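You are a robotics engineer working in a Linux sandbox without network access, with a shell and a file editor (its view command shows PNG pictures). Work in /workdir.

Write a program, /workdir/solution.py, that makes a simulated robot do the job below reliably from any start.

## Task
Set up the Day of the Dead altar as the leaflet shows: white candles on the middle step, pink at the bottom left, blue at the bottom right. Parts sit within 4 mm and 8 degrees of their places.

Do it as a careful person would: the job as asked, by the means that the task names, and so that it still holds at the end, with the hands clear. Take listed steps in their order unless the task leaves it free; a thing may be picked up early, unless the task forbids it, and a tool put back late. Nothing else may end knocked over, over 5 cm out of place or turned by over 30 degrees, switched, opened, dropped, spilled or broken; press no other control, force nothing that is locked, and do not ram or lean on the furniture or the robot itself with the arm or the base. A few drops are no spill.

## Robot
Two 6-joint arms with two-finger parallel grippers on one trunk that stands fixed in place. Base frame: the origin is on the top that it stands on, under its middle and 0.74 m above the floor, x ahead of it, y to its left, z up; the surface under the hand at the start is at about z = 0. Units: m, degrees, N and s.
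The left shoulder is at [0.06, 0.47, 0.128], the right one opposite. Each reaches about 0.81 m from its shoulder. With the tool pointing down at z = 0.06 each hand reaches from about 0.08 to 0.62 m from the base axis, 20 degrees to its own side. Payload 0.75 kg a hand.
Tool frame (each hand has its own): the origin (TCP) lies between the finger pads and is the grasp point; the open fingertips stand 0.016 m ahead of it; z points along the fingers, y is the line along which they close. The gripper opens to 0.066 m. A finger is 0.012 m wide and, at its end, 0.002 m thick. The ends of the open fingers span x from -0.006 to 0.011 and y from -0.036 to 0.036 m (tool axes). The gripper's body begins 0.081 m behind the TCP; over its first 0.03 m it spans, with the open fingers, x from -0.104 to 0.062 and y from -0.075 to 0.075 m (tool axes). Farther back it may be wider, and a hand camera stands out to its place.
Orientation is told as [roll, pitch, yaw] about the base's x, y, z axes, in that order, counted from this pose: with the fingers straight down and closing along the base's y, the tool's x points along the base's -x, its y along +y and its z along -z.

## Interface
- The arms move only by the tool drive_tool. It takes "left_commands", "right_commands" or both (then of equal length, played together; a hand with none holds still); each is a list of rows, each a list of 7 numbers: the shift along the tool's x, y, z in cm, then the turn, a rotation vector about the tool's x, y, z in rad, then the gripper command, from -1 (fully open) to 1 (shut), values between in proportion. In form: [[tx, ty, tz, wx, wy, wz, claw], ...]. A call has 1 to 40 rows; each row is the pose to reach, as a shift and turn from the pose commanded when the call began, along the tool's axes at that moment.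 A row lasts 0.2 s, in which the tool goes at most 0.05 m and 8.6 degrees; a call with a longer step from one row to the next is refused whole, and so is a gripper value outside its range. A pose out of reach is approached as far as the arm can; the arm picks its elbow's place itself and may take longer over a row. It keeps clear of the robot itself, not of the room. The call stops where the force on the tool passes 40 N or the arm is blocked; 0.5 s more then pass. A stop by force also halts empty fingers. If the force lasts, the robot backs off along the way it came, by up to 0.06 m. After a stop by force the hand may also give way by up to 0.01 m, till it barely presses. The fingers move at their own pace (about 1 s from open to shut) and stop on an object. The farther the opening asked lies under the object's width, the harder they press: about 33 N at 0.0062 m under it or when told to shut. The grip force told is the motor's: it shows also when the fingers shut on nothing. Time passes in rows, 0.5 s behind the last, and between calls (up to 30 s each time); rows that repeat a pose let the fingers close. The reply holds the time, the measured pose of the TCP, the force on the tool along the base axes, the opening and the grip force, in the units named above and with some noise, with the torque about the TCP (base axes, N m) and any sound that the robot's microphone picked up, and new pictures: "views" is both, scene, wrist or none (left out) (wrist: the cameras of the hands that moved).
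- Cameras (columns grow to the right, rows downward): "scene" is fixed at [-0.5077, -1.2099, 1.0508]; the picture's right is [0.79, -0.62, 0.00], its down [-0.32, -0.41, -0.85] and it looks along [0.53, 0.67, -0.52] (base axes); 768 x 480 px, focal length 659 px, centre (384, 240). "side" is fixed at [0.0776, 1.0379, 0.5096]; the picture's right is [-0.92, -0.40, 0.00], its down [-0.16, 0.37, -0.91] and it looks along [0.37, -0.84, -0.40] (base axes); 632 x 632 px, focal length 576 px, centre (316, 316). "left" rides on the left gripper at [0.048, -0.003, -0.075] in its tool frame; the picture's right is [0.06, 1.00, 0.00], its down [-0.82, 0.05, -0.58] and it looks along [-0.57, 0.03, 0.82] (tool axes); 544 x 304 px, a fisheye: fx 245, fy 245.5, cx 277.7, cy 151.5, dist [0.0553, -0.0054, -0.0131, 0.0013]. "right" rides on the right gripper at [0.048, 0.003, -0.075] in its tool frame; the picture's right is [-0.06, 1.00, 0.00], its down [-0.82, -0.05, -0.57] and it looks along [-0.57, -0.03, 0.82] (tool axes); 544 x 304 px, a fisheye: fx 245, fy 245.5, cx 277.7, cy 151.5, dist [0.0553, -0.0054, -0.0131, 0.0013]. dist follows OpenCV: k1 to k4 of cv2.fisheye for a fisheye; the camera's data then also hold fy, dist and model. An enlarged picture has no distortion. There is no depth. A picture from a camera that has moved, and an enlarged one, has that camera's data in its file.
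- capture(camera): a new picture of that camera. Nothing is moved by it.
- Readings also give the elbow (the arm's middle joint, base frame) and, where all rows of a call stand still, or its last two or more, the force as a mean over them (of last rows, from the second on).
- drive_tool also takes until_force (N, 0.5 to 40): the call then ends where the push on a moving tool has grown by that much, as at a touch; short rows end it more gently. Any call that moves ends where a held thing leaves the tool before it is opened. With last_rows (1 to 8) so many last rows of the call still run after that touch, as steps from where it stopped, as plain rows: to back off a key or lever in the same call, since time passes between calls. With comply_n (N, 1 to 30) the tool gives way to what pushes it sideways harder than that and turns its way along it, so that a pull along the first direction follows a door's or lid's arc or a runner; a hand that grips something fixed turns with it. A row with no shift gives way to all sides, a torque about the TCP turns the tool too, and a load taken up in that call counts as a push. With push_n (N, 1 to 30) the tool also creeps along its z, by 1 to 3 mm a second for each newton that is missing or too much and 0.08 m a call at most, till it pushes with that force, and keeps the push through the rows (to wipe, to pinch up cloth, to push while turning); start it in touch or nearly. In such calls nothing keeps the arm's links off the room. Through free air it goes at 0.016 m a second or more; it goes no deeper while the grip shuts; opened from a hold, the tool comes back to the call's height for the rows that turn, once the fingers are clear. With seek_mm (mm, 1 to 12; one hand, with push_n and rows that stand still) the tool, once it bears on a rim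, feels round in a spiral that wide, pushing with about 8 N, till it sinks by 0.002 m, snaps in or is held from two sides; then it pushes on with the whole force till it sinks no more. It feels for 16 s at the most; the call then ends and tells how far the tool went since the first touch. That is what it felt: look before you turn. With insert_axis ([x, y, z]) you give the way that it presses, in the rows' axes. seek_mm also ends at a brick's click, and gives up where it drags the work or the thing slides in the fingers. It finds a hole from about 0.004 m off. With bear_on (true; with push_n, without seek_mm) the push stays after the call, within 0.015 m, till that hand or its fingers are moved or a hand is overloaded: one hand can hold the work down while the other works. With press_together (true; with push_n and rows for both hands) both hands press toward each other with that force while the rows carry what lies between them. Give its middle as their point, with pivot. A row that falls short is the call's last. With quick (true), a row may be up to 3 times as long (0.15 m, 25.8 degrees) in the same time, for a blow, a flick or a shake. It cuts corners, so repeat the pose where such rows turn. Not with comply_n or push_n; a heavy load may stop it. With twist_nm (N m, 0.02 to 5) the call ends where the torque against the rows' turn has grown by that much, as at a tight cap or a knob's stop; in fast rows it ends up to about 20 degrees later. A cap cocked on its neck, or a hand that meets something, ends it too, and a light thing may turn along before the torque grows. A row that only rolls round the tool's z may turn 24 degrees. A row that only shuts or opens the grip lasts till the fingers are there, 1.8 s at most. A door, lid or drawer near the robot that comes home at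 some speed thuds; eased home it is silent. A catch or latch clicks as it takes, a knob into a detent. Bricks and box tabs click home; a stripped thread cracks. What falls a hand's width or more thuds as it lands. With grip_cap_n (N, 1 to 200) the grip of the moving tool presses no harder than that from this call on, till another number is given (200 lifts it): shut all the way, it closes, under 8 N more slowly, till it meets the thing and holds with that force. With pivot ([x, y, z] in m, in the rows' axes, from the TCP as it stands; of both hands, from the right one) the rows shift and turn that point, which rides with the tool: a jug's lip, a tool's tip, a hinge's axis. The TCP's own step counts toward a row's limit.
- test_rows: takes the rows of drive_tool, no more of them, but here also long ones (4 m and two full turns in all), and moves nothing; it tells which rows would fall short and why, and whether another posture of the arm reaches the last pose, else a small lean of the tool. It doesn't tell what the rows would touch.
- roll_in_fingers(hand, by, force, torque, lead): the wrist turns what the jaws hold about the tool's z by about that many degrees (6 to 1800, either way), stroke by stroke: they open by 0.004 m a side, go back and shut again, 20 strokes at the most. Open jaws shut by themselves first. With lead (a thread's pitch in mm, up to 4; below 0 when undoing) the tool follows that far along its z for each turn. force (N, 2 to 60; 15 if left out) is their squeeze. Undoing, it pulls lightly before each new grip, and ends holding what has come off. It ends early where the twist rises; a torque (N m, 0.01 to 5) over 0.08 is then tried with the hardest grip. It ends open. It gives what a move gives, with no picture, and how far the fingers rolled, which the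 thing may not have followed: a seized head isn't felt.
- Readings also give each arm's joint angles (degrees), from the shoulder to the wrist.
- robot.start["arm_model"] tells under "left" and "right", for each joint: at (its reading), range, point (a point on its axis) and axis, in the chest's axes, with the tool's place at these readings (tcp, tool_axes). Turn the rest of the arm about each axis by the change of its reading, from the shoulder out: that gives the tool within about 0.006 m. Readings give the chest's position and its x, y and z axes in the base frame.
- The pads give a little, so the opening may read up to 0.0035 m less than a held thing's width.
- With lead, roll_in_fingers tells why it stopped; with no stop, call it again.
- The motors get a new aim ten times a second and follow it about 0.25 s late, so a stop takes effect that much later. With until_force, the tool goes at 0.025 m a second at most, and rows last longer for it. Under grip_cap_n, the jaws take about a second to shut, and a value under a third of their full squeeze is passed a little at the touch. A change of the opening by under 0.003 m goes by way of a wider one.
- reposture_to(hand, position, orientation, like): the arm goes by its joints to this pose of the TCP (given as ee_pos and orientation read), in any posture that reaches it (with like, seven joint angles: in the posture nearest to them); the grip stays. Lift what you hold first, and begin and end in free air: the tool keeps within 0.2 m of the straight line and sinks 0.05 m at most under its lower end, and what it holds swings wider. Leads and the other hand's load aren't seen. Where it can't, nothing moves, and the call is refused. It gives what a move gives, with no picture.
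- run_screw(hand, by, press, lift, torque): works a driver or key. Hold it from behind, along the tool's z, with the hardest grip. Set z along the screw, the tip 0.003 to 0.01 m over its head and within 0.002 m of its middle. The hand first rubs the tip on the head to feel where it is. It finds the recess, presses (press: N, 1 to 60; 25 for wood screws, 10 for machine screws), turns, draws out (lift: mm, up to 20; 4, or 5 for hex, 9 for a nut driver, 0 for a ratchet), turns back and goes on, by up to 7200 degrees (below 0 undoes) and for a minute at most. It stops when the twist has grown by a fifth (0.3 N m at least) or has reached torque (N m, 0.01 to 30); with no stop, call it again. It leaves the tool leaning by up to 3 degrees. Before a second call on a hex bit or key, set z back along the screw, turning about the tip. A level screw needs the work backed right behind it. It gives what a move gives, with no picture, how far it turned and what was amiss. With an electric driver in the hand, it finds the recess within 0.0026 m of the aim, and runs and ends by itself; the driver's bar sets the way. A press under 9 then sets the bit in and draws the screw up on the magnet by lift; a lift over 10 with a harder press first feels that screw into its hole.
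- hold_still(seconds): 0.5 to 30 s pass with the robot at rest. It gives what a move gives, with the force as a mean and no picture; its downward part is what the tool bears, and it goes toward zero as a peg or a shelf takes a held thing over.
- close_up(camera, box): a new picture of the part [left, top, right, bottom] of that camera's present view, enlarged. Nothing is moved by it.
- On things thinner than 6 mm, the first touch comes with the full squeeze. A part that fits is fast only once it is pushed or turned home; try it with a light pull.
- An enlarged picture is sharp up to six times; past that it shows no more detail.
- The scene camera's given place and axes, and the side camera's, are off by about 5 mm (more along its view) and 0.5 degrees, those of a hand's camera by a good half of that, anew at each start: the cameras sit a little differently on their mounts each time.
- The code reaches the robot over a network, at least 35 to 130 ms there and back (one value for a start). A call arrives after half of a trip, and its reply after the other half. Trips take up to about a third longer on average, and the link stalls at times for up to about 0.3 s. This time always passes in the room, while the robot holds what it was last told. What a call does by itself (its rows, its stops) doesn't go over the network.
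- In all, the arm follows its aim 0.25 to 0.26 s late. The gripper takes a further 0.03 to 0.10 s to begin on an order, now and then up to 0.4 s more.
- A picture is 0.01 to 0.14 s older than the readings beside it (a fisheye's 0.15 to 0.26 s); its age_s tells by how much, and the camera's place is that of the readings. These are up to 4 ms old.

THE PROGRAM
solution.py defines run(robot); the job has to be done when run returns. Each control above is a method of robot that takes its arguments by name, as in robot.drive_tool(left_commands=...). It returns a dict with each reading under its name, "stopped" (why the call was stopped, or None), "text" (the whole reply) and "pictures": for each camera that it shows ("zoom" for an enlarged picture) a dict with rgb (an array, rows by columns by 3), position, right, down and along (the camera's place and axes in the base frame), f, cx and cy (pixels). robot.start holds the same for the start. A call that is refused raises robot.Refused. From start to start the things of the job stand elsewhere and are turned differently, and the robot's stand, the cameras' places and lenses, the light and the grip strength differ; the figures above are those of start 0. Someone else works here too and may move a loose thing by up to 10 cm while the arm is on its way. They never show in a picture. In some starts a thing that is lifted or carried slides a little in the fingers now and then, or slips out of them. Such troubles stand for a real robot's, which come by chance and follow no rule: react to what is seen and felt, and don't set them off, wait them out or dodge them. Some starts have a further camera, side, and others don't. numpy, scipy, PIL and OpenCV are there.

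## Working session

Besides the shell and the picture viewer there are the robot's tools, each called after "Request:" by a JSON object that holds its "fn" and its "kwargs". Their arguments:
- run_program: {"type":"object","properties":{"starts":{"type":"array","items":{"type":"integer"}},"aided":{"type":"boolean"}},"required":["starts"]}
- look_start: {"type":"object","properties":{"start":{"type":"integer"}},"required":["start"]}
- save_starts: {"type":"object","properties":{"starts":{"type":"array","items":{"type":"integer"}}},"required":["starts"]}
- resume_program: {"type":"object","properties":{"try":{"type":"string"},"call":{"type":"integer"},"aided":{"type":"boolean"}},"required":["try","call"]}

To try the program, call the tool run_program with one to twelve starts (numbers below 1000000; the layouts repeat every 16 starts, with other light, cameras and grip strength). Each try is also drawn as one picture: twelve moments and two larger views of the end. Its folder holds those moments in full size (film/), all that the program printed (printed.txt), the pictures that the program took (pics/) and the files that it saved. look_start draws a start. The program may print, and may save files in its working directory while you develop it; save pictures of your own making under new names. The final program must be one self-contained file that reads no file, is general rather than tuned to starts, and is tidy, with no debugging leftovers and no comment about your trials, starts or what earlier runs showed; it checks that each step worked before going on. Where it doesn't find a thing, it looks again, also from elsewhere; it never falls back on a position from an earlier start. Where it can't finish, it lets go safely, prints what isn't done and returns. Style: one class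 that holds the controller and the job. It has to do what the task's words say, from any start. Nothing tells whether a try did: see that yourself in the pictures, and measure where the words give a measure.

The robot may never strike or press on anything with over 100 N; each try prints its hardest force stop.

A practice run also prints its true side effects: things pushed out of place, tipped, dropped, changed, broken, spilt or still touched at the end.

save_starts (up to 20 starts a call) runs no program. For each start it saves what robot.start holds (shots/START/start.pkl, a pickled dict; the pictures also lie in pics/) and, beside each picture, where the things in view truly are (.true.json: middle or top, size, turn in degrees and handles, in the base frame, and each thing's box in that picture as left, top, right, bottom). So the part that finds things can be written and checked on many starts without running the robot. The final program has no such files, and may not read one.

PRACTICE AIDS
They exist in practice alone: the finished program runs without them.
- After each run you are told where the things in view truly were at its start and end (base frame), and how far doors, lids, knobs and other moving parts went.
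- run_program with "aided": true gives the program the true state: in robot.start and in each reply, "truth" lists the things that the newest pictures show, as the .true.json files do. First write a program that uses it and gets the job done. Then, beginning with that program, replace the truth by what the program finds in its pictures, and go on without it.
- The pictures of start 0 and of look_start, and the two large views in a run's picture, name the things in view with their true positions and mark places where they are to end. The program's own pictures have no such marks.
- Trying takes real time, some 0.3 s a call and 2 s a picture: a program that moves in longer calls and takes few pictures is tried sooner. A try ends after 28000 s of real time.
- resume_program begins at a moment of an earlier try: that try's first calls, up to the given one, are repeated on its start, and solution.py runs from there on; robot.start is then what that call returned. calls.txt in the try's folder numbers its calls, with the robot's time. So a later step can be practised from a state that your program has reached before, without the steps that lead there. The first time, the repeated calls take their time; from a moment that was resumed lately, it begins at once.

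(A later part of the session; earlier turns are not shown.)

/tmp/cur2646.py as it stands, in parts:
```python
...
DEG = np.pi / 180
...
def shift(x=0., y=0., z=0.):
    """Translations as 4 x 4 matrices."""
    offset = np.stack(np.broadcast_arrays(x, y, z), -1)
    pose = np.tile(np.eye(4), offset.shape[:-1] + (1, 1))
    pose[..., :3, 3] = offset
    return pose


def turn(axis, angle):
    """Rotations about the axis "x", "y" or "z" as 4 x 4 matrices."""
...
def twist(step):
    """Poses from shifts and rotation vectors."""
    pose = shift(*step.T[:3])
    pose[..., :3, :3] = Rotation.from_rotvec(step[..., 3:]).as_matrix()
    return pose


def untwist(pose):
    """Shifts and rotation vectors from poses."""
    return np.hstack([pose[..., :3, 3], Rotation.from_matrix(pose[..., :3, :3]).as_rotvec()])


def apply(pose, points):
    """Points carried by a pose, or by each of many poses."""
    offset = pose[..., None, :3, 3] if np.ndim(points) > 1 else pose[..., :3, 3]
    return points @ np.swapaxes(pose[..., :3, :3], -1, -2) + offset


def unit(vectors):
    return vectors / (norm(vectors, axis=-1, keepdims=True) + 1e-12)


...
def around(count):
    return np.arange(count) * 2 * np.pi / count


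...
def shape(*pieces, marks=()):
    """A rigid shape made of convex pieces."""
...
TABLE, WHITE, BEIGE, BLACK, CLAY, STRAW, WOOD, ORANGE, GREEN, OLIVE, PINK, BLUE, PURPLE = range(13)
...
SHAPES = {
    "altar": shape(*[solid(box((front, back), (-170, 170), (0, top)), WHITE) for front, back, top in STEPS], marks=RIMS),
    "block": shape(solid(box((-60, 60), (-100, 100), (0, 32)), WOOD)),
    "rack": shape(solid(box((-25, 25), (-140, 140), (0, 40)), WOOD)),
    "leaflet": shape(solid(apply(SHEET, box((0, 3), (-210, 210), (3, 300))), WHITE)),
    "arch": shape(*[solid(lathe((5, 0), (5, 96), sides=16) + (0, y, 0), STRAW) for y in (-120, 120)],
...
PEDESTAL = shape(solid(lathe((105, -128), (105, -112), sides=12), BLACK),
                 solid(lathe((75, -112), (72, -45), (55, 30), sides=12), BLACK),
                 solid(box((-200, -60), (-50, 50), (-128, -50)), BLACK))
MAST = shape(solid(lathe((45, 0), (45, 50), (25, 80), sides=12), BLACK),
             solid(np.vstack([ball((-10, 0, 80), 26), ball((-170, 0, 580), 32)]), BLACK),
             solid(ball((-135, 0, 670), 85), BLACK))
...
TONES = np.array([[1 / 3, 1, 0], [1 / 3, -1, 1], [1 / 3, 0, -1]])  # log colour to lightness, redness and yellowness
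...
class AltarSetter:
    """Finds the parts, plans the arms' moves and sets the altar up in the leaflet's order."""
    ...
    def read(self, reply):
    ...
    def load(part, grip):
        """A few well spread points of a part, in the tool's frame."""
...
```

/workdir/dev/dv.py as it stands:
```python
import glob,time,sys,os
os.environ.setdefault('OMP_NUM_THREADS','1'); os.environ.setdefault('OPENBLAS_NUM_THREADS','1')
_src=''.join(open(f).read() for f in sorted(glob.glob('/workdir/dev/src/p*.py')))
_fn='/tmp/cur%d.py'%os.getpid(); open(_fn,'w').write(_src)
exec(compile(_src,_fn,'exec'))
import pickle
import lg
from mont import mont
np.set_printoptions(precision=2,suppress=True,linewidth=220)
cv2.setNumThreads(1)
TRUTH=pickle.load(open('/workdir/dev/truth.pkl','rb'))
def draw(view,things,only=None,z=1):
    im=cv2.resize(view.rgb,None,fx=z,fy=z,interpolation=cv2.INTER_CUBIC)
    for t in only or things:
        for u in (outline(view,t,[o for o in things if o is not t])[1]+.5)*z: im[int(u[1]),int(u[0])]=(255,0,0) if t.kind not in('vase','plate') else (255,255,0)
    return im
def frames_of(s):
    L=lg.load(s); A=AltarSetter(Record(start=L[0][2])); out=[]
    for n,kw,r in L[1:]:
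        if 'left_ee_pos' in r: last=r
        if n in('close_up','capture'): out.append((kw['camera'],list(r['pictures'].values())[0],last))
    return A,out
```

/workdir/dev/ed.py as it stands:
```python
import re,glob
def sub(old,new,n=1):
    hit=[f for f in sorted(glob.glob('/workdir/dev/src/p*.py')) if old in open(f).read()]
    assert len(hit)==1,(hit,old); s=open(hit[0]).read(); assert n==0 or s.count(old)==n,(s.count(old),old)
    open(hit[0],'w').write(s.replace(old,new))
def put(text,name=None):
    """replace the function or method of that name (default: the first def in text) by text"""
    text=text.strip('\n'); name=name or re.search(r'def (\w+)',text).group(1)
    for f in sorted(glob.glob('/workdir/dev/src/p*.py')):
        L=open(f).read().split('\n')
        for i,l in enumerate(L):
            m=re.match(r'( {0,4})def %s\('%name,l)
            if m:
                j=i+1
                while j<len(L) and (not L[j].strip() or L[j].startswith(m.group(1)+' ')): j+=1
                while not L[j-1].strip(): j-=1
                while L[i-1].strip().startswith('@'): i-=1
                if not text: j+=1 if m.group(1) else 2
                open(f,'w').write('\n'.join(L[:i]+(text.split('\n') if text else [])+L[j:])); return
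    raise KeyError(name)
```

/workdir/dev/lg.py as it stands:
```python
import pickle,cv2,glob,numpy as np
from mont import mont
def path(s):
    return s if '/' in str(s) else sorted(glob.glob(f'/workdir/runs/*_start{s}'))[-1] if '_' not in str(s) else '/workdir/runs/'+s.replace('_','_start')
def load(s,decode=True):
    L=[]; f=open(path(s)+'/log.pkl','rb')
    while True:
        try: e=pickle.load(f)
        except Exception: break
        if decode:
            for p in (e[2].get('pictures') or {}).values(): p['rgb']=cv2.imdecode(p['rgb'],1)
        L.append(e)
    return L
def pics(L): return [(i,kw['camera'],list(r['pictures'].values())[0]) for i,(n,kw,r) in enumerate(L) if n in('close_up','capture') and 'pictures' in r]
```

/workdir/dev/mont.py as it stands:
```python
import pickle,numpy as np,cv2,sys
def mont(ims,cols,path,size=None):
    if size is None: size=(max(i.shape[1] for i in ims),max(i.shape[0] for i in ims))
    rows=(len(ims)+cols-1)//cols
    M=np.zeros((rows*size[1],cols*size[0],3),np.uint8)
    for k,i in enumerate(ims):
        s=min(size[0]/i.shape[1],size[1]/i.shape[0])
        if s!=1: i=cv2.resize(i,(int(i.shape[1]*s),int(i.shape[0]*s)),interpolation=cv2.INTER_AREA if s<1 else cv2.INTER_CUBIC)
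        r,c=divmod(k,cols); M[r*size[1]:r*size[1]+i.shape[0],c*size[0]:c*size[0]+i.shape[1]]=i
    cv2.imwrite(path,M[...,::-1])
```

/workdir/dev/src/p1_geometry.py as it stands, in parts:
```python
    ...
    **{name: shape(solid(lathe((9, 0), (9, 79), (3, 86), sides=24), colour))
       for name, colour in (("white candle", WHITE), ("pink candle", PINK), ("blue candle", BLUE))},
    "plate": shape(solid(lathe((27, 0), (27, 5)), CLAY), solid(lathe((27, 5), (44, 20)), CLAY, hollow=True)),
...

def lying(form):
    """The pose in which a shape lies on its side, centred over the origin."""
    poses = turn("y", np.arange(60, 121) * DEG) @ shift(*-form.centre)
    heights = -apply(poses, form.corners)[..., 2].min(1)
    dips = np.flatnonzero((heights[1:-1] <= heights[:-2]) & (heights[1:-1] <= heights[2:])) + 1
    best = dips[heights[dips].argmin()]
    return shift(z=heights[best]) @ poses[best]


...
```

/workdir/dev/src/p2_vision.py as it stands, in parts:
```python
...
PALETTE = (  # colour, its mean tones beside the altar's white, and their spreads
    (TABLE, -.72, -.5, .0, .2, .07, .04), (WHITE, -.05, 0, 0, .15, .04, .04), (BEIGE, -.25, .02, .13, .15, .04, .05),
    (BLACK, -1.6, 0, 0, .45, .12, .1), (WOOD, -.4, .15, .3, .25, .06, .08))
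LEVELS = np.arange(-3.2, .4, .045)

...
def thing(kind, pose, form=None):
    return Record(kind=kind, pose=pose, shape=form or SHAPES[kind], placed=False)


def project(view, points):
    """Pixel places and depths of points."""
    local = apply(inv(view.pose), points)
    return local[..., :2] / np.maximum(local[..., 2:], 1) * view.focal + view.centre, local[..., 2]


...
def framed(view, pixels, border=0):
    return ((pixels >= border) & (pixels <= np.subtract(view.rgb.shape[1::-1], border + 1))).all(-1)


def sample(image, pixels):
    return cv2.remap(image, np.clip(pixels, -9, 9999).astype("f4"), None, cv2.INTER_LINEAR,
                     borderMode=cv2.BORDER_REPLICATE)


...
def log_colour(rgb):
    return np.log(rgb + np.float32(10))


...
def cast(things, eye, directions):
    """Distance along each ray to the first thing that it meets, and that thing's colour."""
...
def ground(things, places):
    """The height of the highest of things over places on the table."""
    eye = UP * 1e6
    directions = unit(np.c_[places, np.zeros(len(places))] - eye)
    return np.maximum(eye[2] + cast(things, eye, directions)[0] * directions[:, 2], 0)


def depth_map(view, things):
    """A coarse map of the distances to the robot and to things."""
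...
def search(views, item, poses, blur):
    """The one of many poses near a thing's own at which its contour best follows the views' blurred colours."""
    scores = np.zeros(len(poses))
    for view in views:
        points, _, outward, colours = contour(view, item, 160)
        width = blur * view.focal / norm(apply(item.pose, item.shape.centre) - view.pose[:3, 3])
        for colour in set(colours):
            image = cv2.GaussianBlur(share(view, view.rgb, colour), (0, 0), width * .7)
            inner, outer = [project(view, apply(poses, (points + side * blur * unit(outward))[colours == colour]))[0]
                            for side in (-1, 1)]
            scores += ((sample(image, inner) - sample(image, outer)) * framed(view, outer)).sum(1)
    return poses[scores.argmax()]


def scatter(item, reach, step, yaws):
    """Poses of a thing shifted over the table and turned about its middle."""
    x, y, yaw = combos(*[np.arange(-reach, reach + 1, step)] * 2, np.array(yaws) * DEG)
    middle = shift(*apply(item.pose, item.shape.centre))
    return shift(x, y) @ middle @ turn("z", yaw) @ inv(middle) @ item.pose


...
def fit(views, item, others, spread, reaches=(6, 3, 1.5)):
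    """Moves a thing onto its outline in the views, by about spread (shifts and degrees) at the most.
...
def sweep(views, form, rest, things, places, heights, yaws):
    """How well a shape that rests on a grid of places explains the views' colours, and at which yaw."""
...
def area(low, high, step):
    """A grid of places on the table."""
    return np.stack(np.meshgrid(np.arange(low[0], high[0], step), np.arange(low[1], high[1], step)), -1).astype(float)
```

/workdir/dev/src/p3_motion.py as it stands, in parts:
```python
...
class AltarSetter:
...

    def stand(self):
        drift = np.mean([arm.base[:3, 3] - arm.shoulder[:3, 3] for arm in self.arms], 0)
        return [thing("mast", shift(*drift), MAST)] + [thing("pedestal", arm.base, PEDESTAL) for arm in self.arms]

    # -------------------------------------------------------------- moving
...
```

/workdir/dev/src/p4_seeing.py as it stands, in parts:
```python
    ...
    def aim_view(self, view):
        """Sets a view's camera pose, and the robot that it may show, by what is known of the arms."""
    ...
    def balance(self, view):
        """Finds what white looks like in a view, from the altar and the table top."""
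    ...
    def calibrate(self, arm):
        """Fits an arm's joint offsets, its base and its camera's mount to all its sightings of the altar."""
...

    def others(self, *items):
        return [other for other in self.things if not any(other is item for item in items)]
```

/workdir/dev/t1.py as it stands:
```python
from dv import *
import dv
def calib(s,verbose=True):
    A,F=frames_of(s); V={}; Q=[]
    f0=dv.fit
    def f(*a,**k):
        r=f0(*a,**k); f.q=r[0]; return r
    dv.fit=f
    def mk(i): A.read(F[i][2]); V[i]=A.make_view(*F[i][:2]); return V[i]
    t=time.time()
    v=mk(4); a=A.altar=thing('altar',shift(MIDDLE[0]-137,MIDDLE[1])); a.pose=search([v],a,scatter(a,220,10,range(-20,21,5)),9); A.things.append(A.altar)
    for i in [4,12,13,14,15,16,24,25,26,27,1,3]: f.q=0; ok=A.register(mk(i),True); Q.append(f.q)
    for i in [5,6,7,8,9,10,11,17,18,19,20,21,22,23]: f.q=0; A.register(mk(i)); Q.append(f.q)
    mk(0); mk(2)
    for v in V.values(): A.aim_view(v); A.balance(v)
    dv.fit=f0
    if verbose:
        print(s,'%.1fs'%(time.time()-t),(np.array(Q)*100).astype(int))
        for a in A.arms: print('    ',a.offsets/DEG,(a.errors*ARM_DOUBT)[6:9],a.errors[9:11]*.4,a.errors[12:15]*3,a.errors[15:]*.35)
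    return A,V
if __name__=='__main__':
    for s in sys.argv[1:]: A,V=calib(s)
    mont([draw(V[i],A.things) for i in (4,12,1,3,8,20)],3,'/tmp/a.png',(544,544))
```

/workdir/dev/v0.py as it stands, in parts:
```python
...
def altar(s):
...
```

```bash
cd /workdir/dev && python - <<'E'
from ed import *
put('''
    def stand(self):
        return [thing("mast", np.eye(4), MAST)] + [thing("pedestal", arm.base, PEDESTAL) for arm in self.arms]
''')
sub('''    def others(self''','''    def recentre(self):
        """Moves the altar so that the calibrated shoulders lie where they belong."""
        left, right = (arm.base[:2, 3] for arm in self.arms)
        drift = shift(*(left + right) / 2) @ turn("z", np.arctan2(*(left - right) * (-1, 1))) @ shift(-60)
        self.altar.pose = inv(drift) @ self.altar.pose
        for arm in self.arms:
            self.calibrate(arm)

    def others(self''')
s=open('t1.py').read().replace("27,1,3]: f.q=0; ok=","27,1,3]:\n        if i==1: A.recentre()\n        f.q=0; ok="); open('t1.py','w').write(s)
E
cat > t2.py <<'E'
from t1 import *
for s in sys.argv[1:]:
    A,V=calib(s,False)
    for v in V.values(): v.robot=None
    pickle.dump((A.altar.pose,A.arms,A.cameras,V),open(f'/tmp/cal{s}.pkl','wb')); print(s,untwist(A.altar.pose)[[0,1,5]]/[1,1,DEG],[len(a.sightings) for a in A.arms],A.arms[0].base[1,3]-470)
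E
python t2.py $(seq 16 23) & python t2.py $(seq 24 31); wait
cat >> dv.py <<'E'
def cal(s):
    pose,arms,cams,V=pickle.load(open(f'/tmp/cal{s}.pkl','rb'))
    A=AltarSetter(Record(start=pickle.load(open(f'/workdir/shots/{int(s)%16}/start.pkl','rb'))))
    for a,b in zip(A.arms,arms): vars(a).update(vars(b))
    for k in cams: vars(A.cameras[k]).update(vars(cams[k]))
    A.altar=thing('altar',pose); A.things=[A.altar]
    for v in V.values(): A.aim_view(v); A.balance(v)
    A.views=[V[i] for i in sorted(V)]
    return A
NM={'wooden cross':'cross','clay candlestick':'candlestick','altar candle':'candle','bud vase':'vase','paper marigold':'marigold','cane arch':'arch','vine ring':'ring','gourd bowl':'bowl','clay saucer':'plate'}
E
cat > t3.py <<'E'
from dv import *
D={}
for s in range(16,32,2):
    A=cal(s); k=0
    for t in TRUTH[s%16]:
        n=NM[t['name']]; c=np.array(t['centre'])*1000; y=t['yaw']*DEG; pts=[(n,c)]
        if n=='candle': pts=[('candle%d'%k,c+(0,0,15))]; k+=1
        if n=='ring': pts=[(n,c+(26*np.cos(a),26*np.sin(a),0)) for a in around(4)]
        if n=='arch': pts=[('rack',c*(1,1,.2))]+[(nm,c*(1,1,0)+(120*np.cos(a*DEG)*np.cos(y),120*np.cos(a*DEG)*np.sin(y),102+120*np.sin(a*DEG))) for nm,a in(('orange',45),('purple',60),('cane',90))]
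        if n=='cross': pts=[(n,c+(0,0,40)),('table',c*(1,1,0)+(110,0,0))]
        for nm,p in pts:
            for v in A.views[4:]:
                u,z=project(v,p[None]); e=v.pose[:3,3]
                if framed(v,u,3)[0] and 20<z[0]<500 and cast(A.things+v.robot,e,unit(p-e)[None])[0][0]>norm(p-e): D.setdefault(nm,[]).append((log_colour(sample(v.rgb,u[None]))[0,0]-v.white)@TONES)
for k,d in D.items(): d=np.array(d); m=np.median(d,0); print(k,len(d),m,np.median(abs(d-m),0)*1.48)
E
python t3.py
```

```text
16 [228.49  71.27   0.33] [11, 11] 3.317296994604078
17 [130.72  20.23  -0.4 ] [9, 10] -2.436009299753721
18 [228.01  70.21  -0.17] [11, 10] -3.1982159434051027
19 [175.33 119.41   0.59] [11, 10] 2.8362386186034314
20 [232.97 118.29  -0.48] [12, 9] -0.07325211272706156
21 [180.67 121.79   0.15] [11, 10] 1.368502304141657
22 [182.89 119.24  -0.65] [11, 11] 3.637600380001686
23 [231.05 -29.96   0.19] [11, 12] -1.2383882406210773
24 [ 83.95 120.75  -0.36] [11, 9] -0.04917791537224048
25 [231.51  71.66   0.59] [11, 10] -0.4728714699219836
26 [230.81 -28.15   0.13] [10, 12] -0.6437737580840803
27 [231.87  69.12   0.18] [11, 10] -0.23651285668358923
28 [230.65  17.95  -0.62] [10, 10] -2.771401224613328
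29 [230.99 122.16   0.14] [11, 9] -0.11718735006172665
30 [180.47  24.06   0.47] [11, 12] -0.19454458755444648
31 [234.7   66.79  -0.3 ] [11, 10] 0.7766569651186046
cross 55 [-1.16 -0.65  0.44] [0.21 0.09 0.04]
table 42 [-0.76 -0.47 -0.02] [0.12 0.07 0.03]
candlestick 272 [-1.66 -0.15  0.01] [0.33 0.18 0.04]
candle0 97 [-0.12 -0.07  0.03] [0.11 0.03 0.04]
candle1 59 [-0.26 -0.07  0.05] [0.15 0.03 0.06]
candle2 50 [-0.69  0.67 -0.36] [0.18 0.04 0.04]
candle3 76 [-0.84 -0.54 -0.42] [0.18 0.06 0.06]
vase 94 [-1.13  0.46  0.32] [0.25 0.05 0.06]
marigold 102 [-1.17 -0.57  0.44] [0.17 0.04 0.09]
rack 33 [-0.46  0.04  0.23] [0.06 0.04 0.02]
orange 22 [-0.82  0.23  1.04] [0.13 0.08 0.09]
purple 18 [-0.9   0.2  -0.68] [0.13 0.1  0.06]
cane 11 [-0.48 -0.13  0.37] [0.11 0.17 0.05]
ring 176 [-0.84  0.08  0.37] [0.31 0.06 0.07]
bowl 43 [-1.25  0.13  0.46] [0.09 0.03 0.11]
plate 7 [-0.88  0.44  0.26] [0.19 0.11 0.08]
```

```bash
cd /workdir/dev && python - <<'E'
from ed import *
s=open('src/p2_vision.py').read(); a=s.index("    (TABLE, -.72"); b=s.index("LEVELS =")
s=s[:a]+'''    (TABLE, -.76, -.47, -.02, .17, .06, .04), (WHITE, -.08, 0, .01, .15, .04, .04), (BEIGE, -.25, -.02, .12, .15, .04, .04),
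    (BLACK, -1.66, -.12, 0, .4, .13, .06), (WOOD, -.46, .04, .24, .2, .04, .04), (GREEN, -1.16, -.61, .44, .25, .1, .08),
    (PINK, -.69, .67, -.36, .2, .1, .08), (BLUE, -.84, -.54, -.42, .2, .1, .08), (CLAY, -1.05, .45, .3, .28, .08, .08),
    (ORANGE, -.95, .3, .9, .35, .12, .2), (PURPLE, -.9, .2, -.68, .25, .1, .1), (STRAW, -.85, .08, .4, .35, .06, .08),
    (OLIVE, -1.3, -.2, .35, .25, .07, .1))
'''+s[b:]
open('src/p2_vision.py','w').write(s)
E
cat >> src/p4_seeing.py <<'E'
    def supports(self):
        return [item for item in self.things if item.kind in ("altar", "block", "rack")]

    @staticmethod
    def leeway(item, reach):
        """By how much a resting thing may differ from its supposed pose."""
        return (reach, reach, 1.5, .5, .5, 10) if item.pose[2, 2] > .99 else (reach, reach, 10, 12, 12, 12)

    def find(self, kind, count, views, low, high, rests):
        """Looks for things of a kind in a part of the table, and returns the best ones, at most count."""
        form = SHAPES[kind]
        step = np.clip(form.radius / 25, 3, 8)
        places = area(low, high, step)
        heights = ground(self.supports(), places.reshape(-1, 2)).reshape(places.shape[:2])
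        guesses, found = [], []
        for rest in rests:
            turns = 1 if kind in ROUND and abs(rest[2, 2]) > .99 else int(np.pi * form.radius / step)
            scores, yaws = sweep(views, form, rest, self.things, places, heights, around(turns))
            for _ in range(count + 2):
                best = np.unravel_index(scores.argmax(), scores.shape)
                guesses.append((scores[best], shift(*places[best], heights[best]) @ turn("z", yaws[best]) @ rest))
                scores[norm(places - places[best], axis=2) < 30] = -1
        for score, pose in guesses:
            if score > .1:
                item = thing(kind, pose)
                quality = fit(self.best_views(views, item), item, self.things, self.leeway(item, 10),
                              (3 * step, 6, 3, 1.5))[0]
                found.append((score + quality, item))
                item.info = (score, quality)
        found.sort(key=lambda entry: -np.nan_to_num(entry[0]))
        self.info = [item.info for _, item in found]
        return [item for score, item in found[:count] if score > .6]

    def best_views(self, views, item, count=5):
        """The views that show most of a thing."""
        points, worth = apply(item.pose, item.shape.skin[::len(item.shape.skin) // 40]), []
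        for view in views:
            pixels, ahead = project(view, points)
            distance = norm(points - view.pose[:3, 3], axis=1)
            nearest = sample(depth_map(view, self.others(item)), (pixels[None] - 3.5) / 8)[0]
            worth.append(((framed(view, pixels) & (ahead > 15) & (nearest > distance - 5)) / distance).sum())
        return [views[index] for index in np.argsort(worth)[-count:] if worth[index]]

E
python - <<'E'
from ed import *
sub('''

def lying''','''ROUND = ("vase", "marigold", "ring", "bowl", "candlestick", "white candle", "pink candle", "blue candle", "plate")


def lying''')
E
cat > t4.py <<'E'
from dv import *
ims=[]
for s in sys.argv[2:]:
    A=cal(s); t0=time.time(); out=[]
    for kind,n in [('leaflet',1),('block',1),('rack',1),('arch',1),('cross',1),('pink candle',1),('blue candle',1),('white candle',2),('plate',1),('bowl',1),('vase',2),('ring',1),('marigold',2),('tamal',1),('candlestick',4)]:
        t=time.time(); f=A.find(kind,n,A.views,(-130,-700),(800,780),[lying(SHAPES[kind]) if kind=='marigold' else np.eye(4)]); A.things+=f
        e=[]
        for it in f:
            c=apply(it.pose,it.shape.centre); d=[np.array(t['centre'])*1000-c for t in TRUTH[int(s)%16] if NM[t['name']]==kind.split()[-1]]
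            if d: e.append(int(min(map(norm,d))))
        out.append('%s %s%s%s'%(kind[:7],' '.join('%02.0f/%02.0f'%(a*100,b*100)+('|' if i==n-1 else '') for i,(a,b) in enumerate(A.info[:n+1])),' ERR%s'%e if e and max(e)>9 else '',' MISSING' if len(f)<n else ''))
    print(s,'%.0fs'%(time.time()-t0),'; '.join(out))
    pickle.dump([(t.kind,t.pose) for t in A.things],open(f'/tmp/things{s}.pkl','wb'))
    ims+=[draw(A.views[i],A.things) for i in (10,20,22)]
mont(ims[:6],3,sys.argv[1])
E
python t4.py /tmp/a.png 18 20
```

```text
18 30s leaflet 14/07| 13/07 MISSING; block 38/82| 34/05; rack 35/61| 28/55; arch 11/14| MISSING; cross 35/32| 25/12 ERR[27]; pink ca 51/70| 16/00 ERR[25]; blue ca 48/64| 11/00 ERR[25]; white c 41/62 31/58| 28/29 ERR[25, 25]; plate 47/98| 44/08; bowl 45/92| 24/20; vase 57/93 57/93| 18/33; ring 72/65| 12/07; marigol 54/66 46/68| 32/30; tamal 58/63| 15/17; candles 44/92 42/91 40/85 43/32| 40/27 ERR[1, 1, 1, 444]
20 25s leaflet 13/19| 14/15 MISSING; block 32/78| 33/09; rack 38/66| 32/63; arch 11/12| 12/03 MISSING; cross 38/44| 18/28 ERR[28]; pink ca 47/64| 12/18 ERR[25]; blue ca 50/68| ERR[25]; white c 41/53 32/53| 31/28 ERR[25, 25]; plate 44/97| 40/08; bowl 47/82| 19/19; vase 57/98 57/84| 22/63; ring 69/63| 13/25; marigol 55/62 39/51| 36/32; tamal 62/70| 18/21; candles 42/90 42/83 36/35 36/29| 36/22 ERR[6, 7, 293, 13]
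```

View /tmp/a.png

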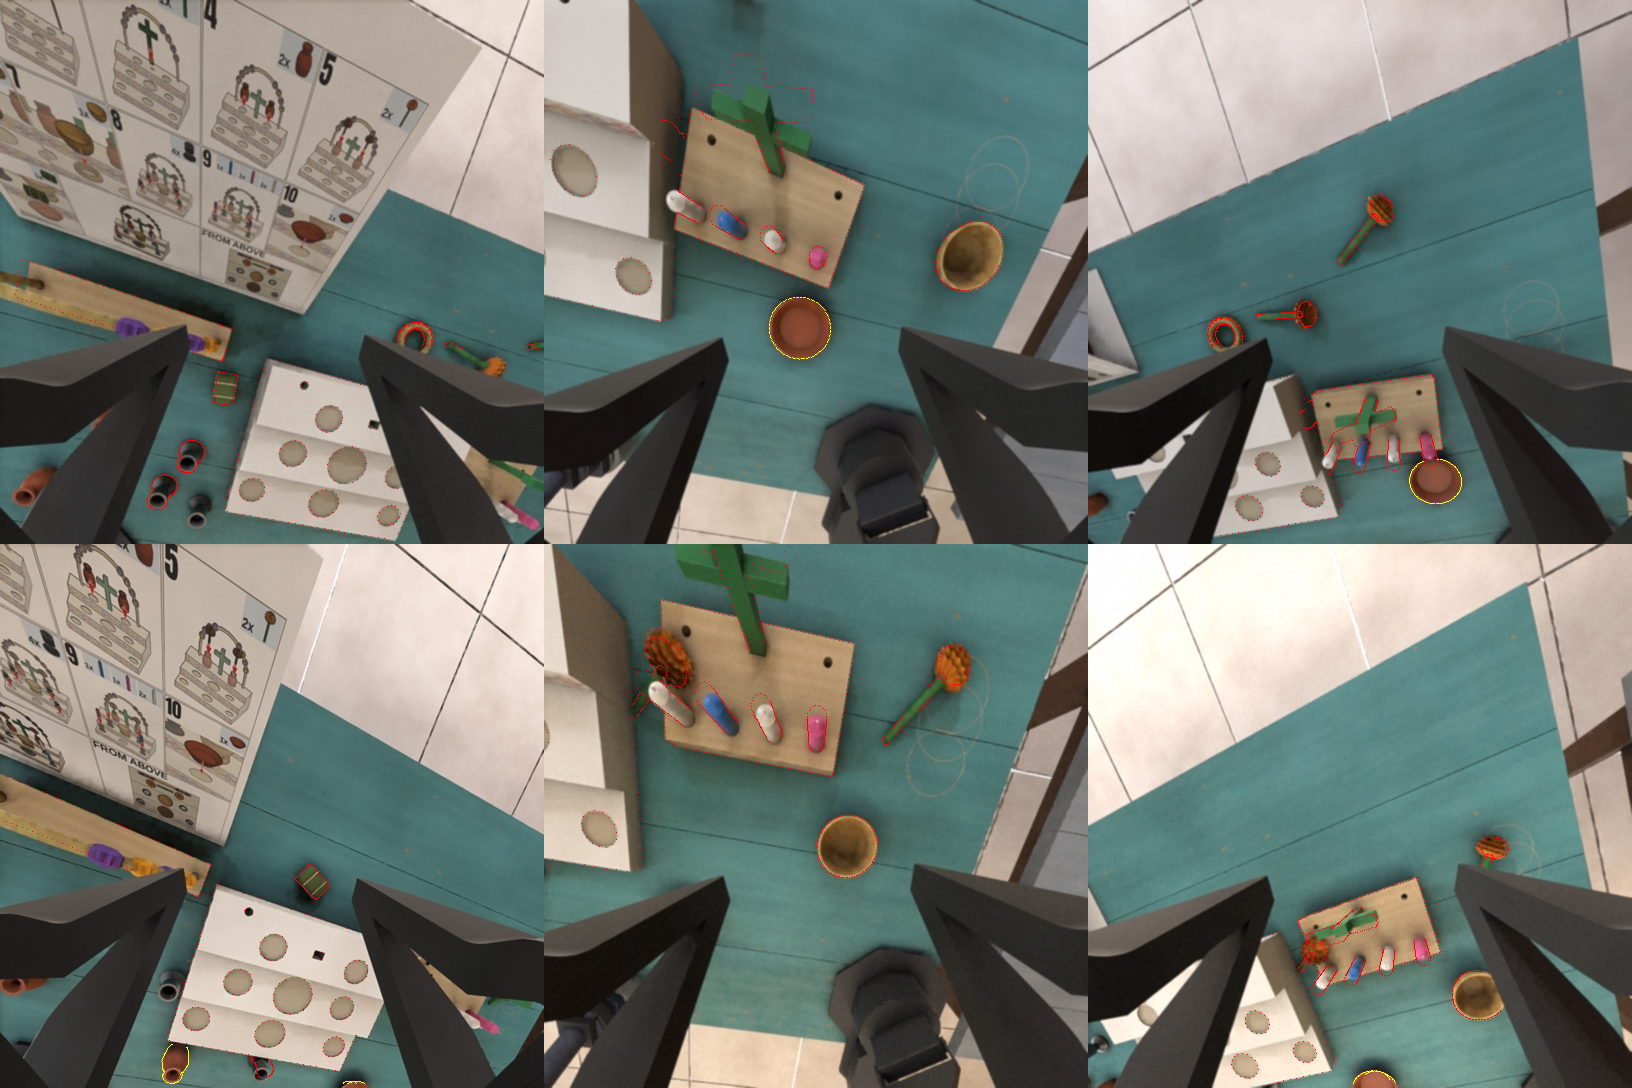

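```bash
cd /workdir/dev && python - <<'E'
from ed import *
put('''
    def guesses(self, kind, count, views, low, high, rests):
        """Poses in a part of the table at which the views' colours suggest a thing of a kind."""
        form = SHAPES[kind]
        step = np.clip(form.radius / 25, 3.5, 8)
        places = area(low, high, step)
        heights = ground(self.supports(), places.reshape(-1, 2)).reshape(places.shape[:2])
        poses = []
        for rest in rests:
            standing = abs(rest[2, 2]) > .99
            turns = 1 if standing and kind in ROUND else int(np.pi * form.radius / step)
            scores, yaws = sweep(views, form, rest, self.things, places, heights, around(turns))
            if standing:
                scores[cv2.morphologyEx(heights, cv2.MORPH_GRADIENT, np.ones((5, 5))) > 5] = 0
            for _ in range(count):
                best = np.unravel_index(scores.argmax(), scores.shape)
                if scores[best] > .13:
                    poses.append(shift(*places[best], heights[best]) @ turn("z", yaws[best]) @ rest)
                scores[norm(places - places[best], axis=2) < 30] = 0
        return poses

    def confirm(self, kind, count, views, poses):
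        """Fits a kind of thing from each of the poses, and adds those that the views bear out best, count at most."""
        tried, found = [], []
        for pose in poses:
            item = thing(kind, pose)
            chosen = self.best_views(views, item)
            if abs(pose[2, 2]) < .99:
                for size in (1, .5):
                    item.pose = search(chosen, item, self.jiggle(item, np.multiply((7, 7, 10, 15, 15, 15), size)), 5 * size)
            item.quality = fit(chosen, item, self.things, self.leeway(item, 10), (10, 6, 3, 1.5))[0]
            tried.append(item)
        self.info = sorted([np.nan_to_num(item.quality) for item in tried])[::-1]
        for item in sorted((item for item in tried if item.quality > .35), key=lambda item: -item.quality):
            if len(found) < count and all(norm(middle(item) - middle(other)) > 25 for other in found):
                found.append(item)
        self.things += found
        return found

    def jiggle(self, item, spread, count=1500):
        """Random poses near a thing's own."""
        steps = self.random.normal(size=(count, 6)) * spread * np.repeat([1, DEG], 3)
        pivot = shift(*middle(item))
        return pivot @ twist(steps * np.linspace(0, 1.3, count)[:, None]) @ inv(pivot) @ item.pose

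    def named(self, kind):
        return [item for item in self.things if item.kind == kind]

    def seek(self, kind, count, views, low=(-130, -700), high=(800, 780), fallen=False):
        """Looks for things of a kind in a part of the table: as they are laid out, or in any way they may lie."""
        if kind == "leaflet":
            item = thing(kind, shift(560, 420))
            for reach, step, yaws in ((260, 13, range(-16, 17, 4)), (16, 4, range(-3, 4))):
                item.pose = search(self.best_views(views, item, 8), item, scatter(item, reach, step, yaws), step)
            return self.confirm(kind, count, views, [item.pose])
        holder, holes = HOLES.get(kind.split()[-1], (None, ()))
        poses = [item.pose @ turn("z", yaw) @ shift(*hole, 6) for item in self.named(holder) for hole in holes
                 for yaw in (0, np.pi)]
        rests = [np.eye(4)] * (holder is None and kind != "marigold")
        rests += [lying(SHAPES[kind])] if kind == "marigold" or fallen and kind in TOPPLING else []
        return self.confirm(kind, count, views, poses + self.guesses(kind, 2 * count + 2, views, low, high, rests))
''','find')
sub('''

def lying''','''TOPPLING = ("arch", "cross", "vase", "candlestick", "white candle", "pink candle", "blue candle")
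HOLES = {"arch": ("rack", [(0, 0)]), "cross": ("block", [(40, 0)]),
         "candle": ("block", [(-35, y) for y in (-75, -25, 25, 75)])}


def lying''')
sub('''def project(''','''def middle(item):
    return apply(item.pose, item.shape.centre)


def project(''')
sub('''    middle = shift(*apply(item.pose, item.shape.centre))
    return shift(x, y) @ middle @ turn("z", yaw) @ inv(middle) @ item.pose''','''    pivot = shift(*middle(item))
    return shift(x, y) @ pivot @ turn("z", yaw) @ inv(pivot) @ item.pose''')
sub("norm(apply(item.pose, item.shape.centre) - view","norm(middle(item) - view")
E
cat > t4.py <<'E'
from dv import *
ims=[]
for s in sys.argv[2:]:
    A=cal(s); t0=time.time(); out=[]
    for kind,n in [('leaflet',1),('block',1),('rack',1),('arch',1),('cross',1),('pink candle',1),('blue candle',1),('white candle',2),('plate',1),('bowl',1),('vase',2),('ring',1),('marigold',2),('tamal',1),('candlestick',4)]:
        t=time.time(); f=A.seek(kind,n,A.views)
        e=[]
        for it in f:
            c=apply(it.pose,it.shape.centre); d=[np.array(t['centre'])*1000-c for t in TRUTH[int(s)%16] if NM[t['name']]==kind.split()[-1]]
            if d: e.append(int(min(map(norm,d))))
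        out.append('%s %s%s%s'%(kind[:4],' '.join('%02.0f'%(a*100)+('|' if i==n-1 else '') for i,a in enumerate(A.info[:n+1]) if i>=n-1),' ERR%s'%e if e and max(e)>9 else '',' MISSING' if len(f)<n else ''))
    print(s,'%.0fs'%(time.time()-t0),'; '.join(out))
    pickle.dump([(t.kind,t.pose) for t in A.things],open(f'/tmp/things{s}.pkl','wb'))
    ims+=[draw(A.views[i],A.things) for i in (9,11,2)]
mont(ims[:6],3,sys.argv[1],(544,544))
E
python t4.py /tmp/a.png 18 20
```

```text
18 17s leaf 57|; bloc 82| 18; rack 61| 55; arch 43| 43; cros 89| 02; pink 89| 01; blue 97| 00; whit 73| 00; plat 98| 13; bowl 93| 23; vase 92| 67; ring 65| 08; mari 64| 32; tama 69| 23; cand 79| 32
20 17s leaf 42|; bloc 78| 09; rack 64| 63; arch 44| 44; cros 86| 00; pink 88| 00; blue 89| 00; whit 72| 00; plat 97| 12; bowl 82| 24; vase 83| 65; ring 63| 27; mari 54| 43; tama 67| 24; cand 77| 53
```

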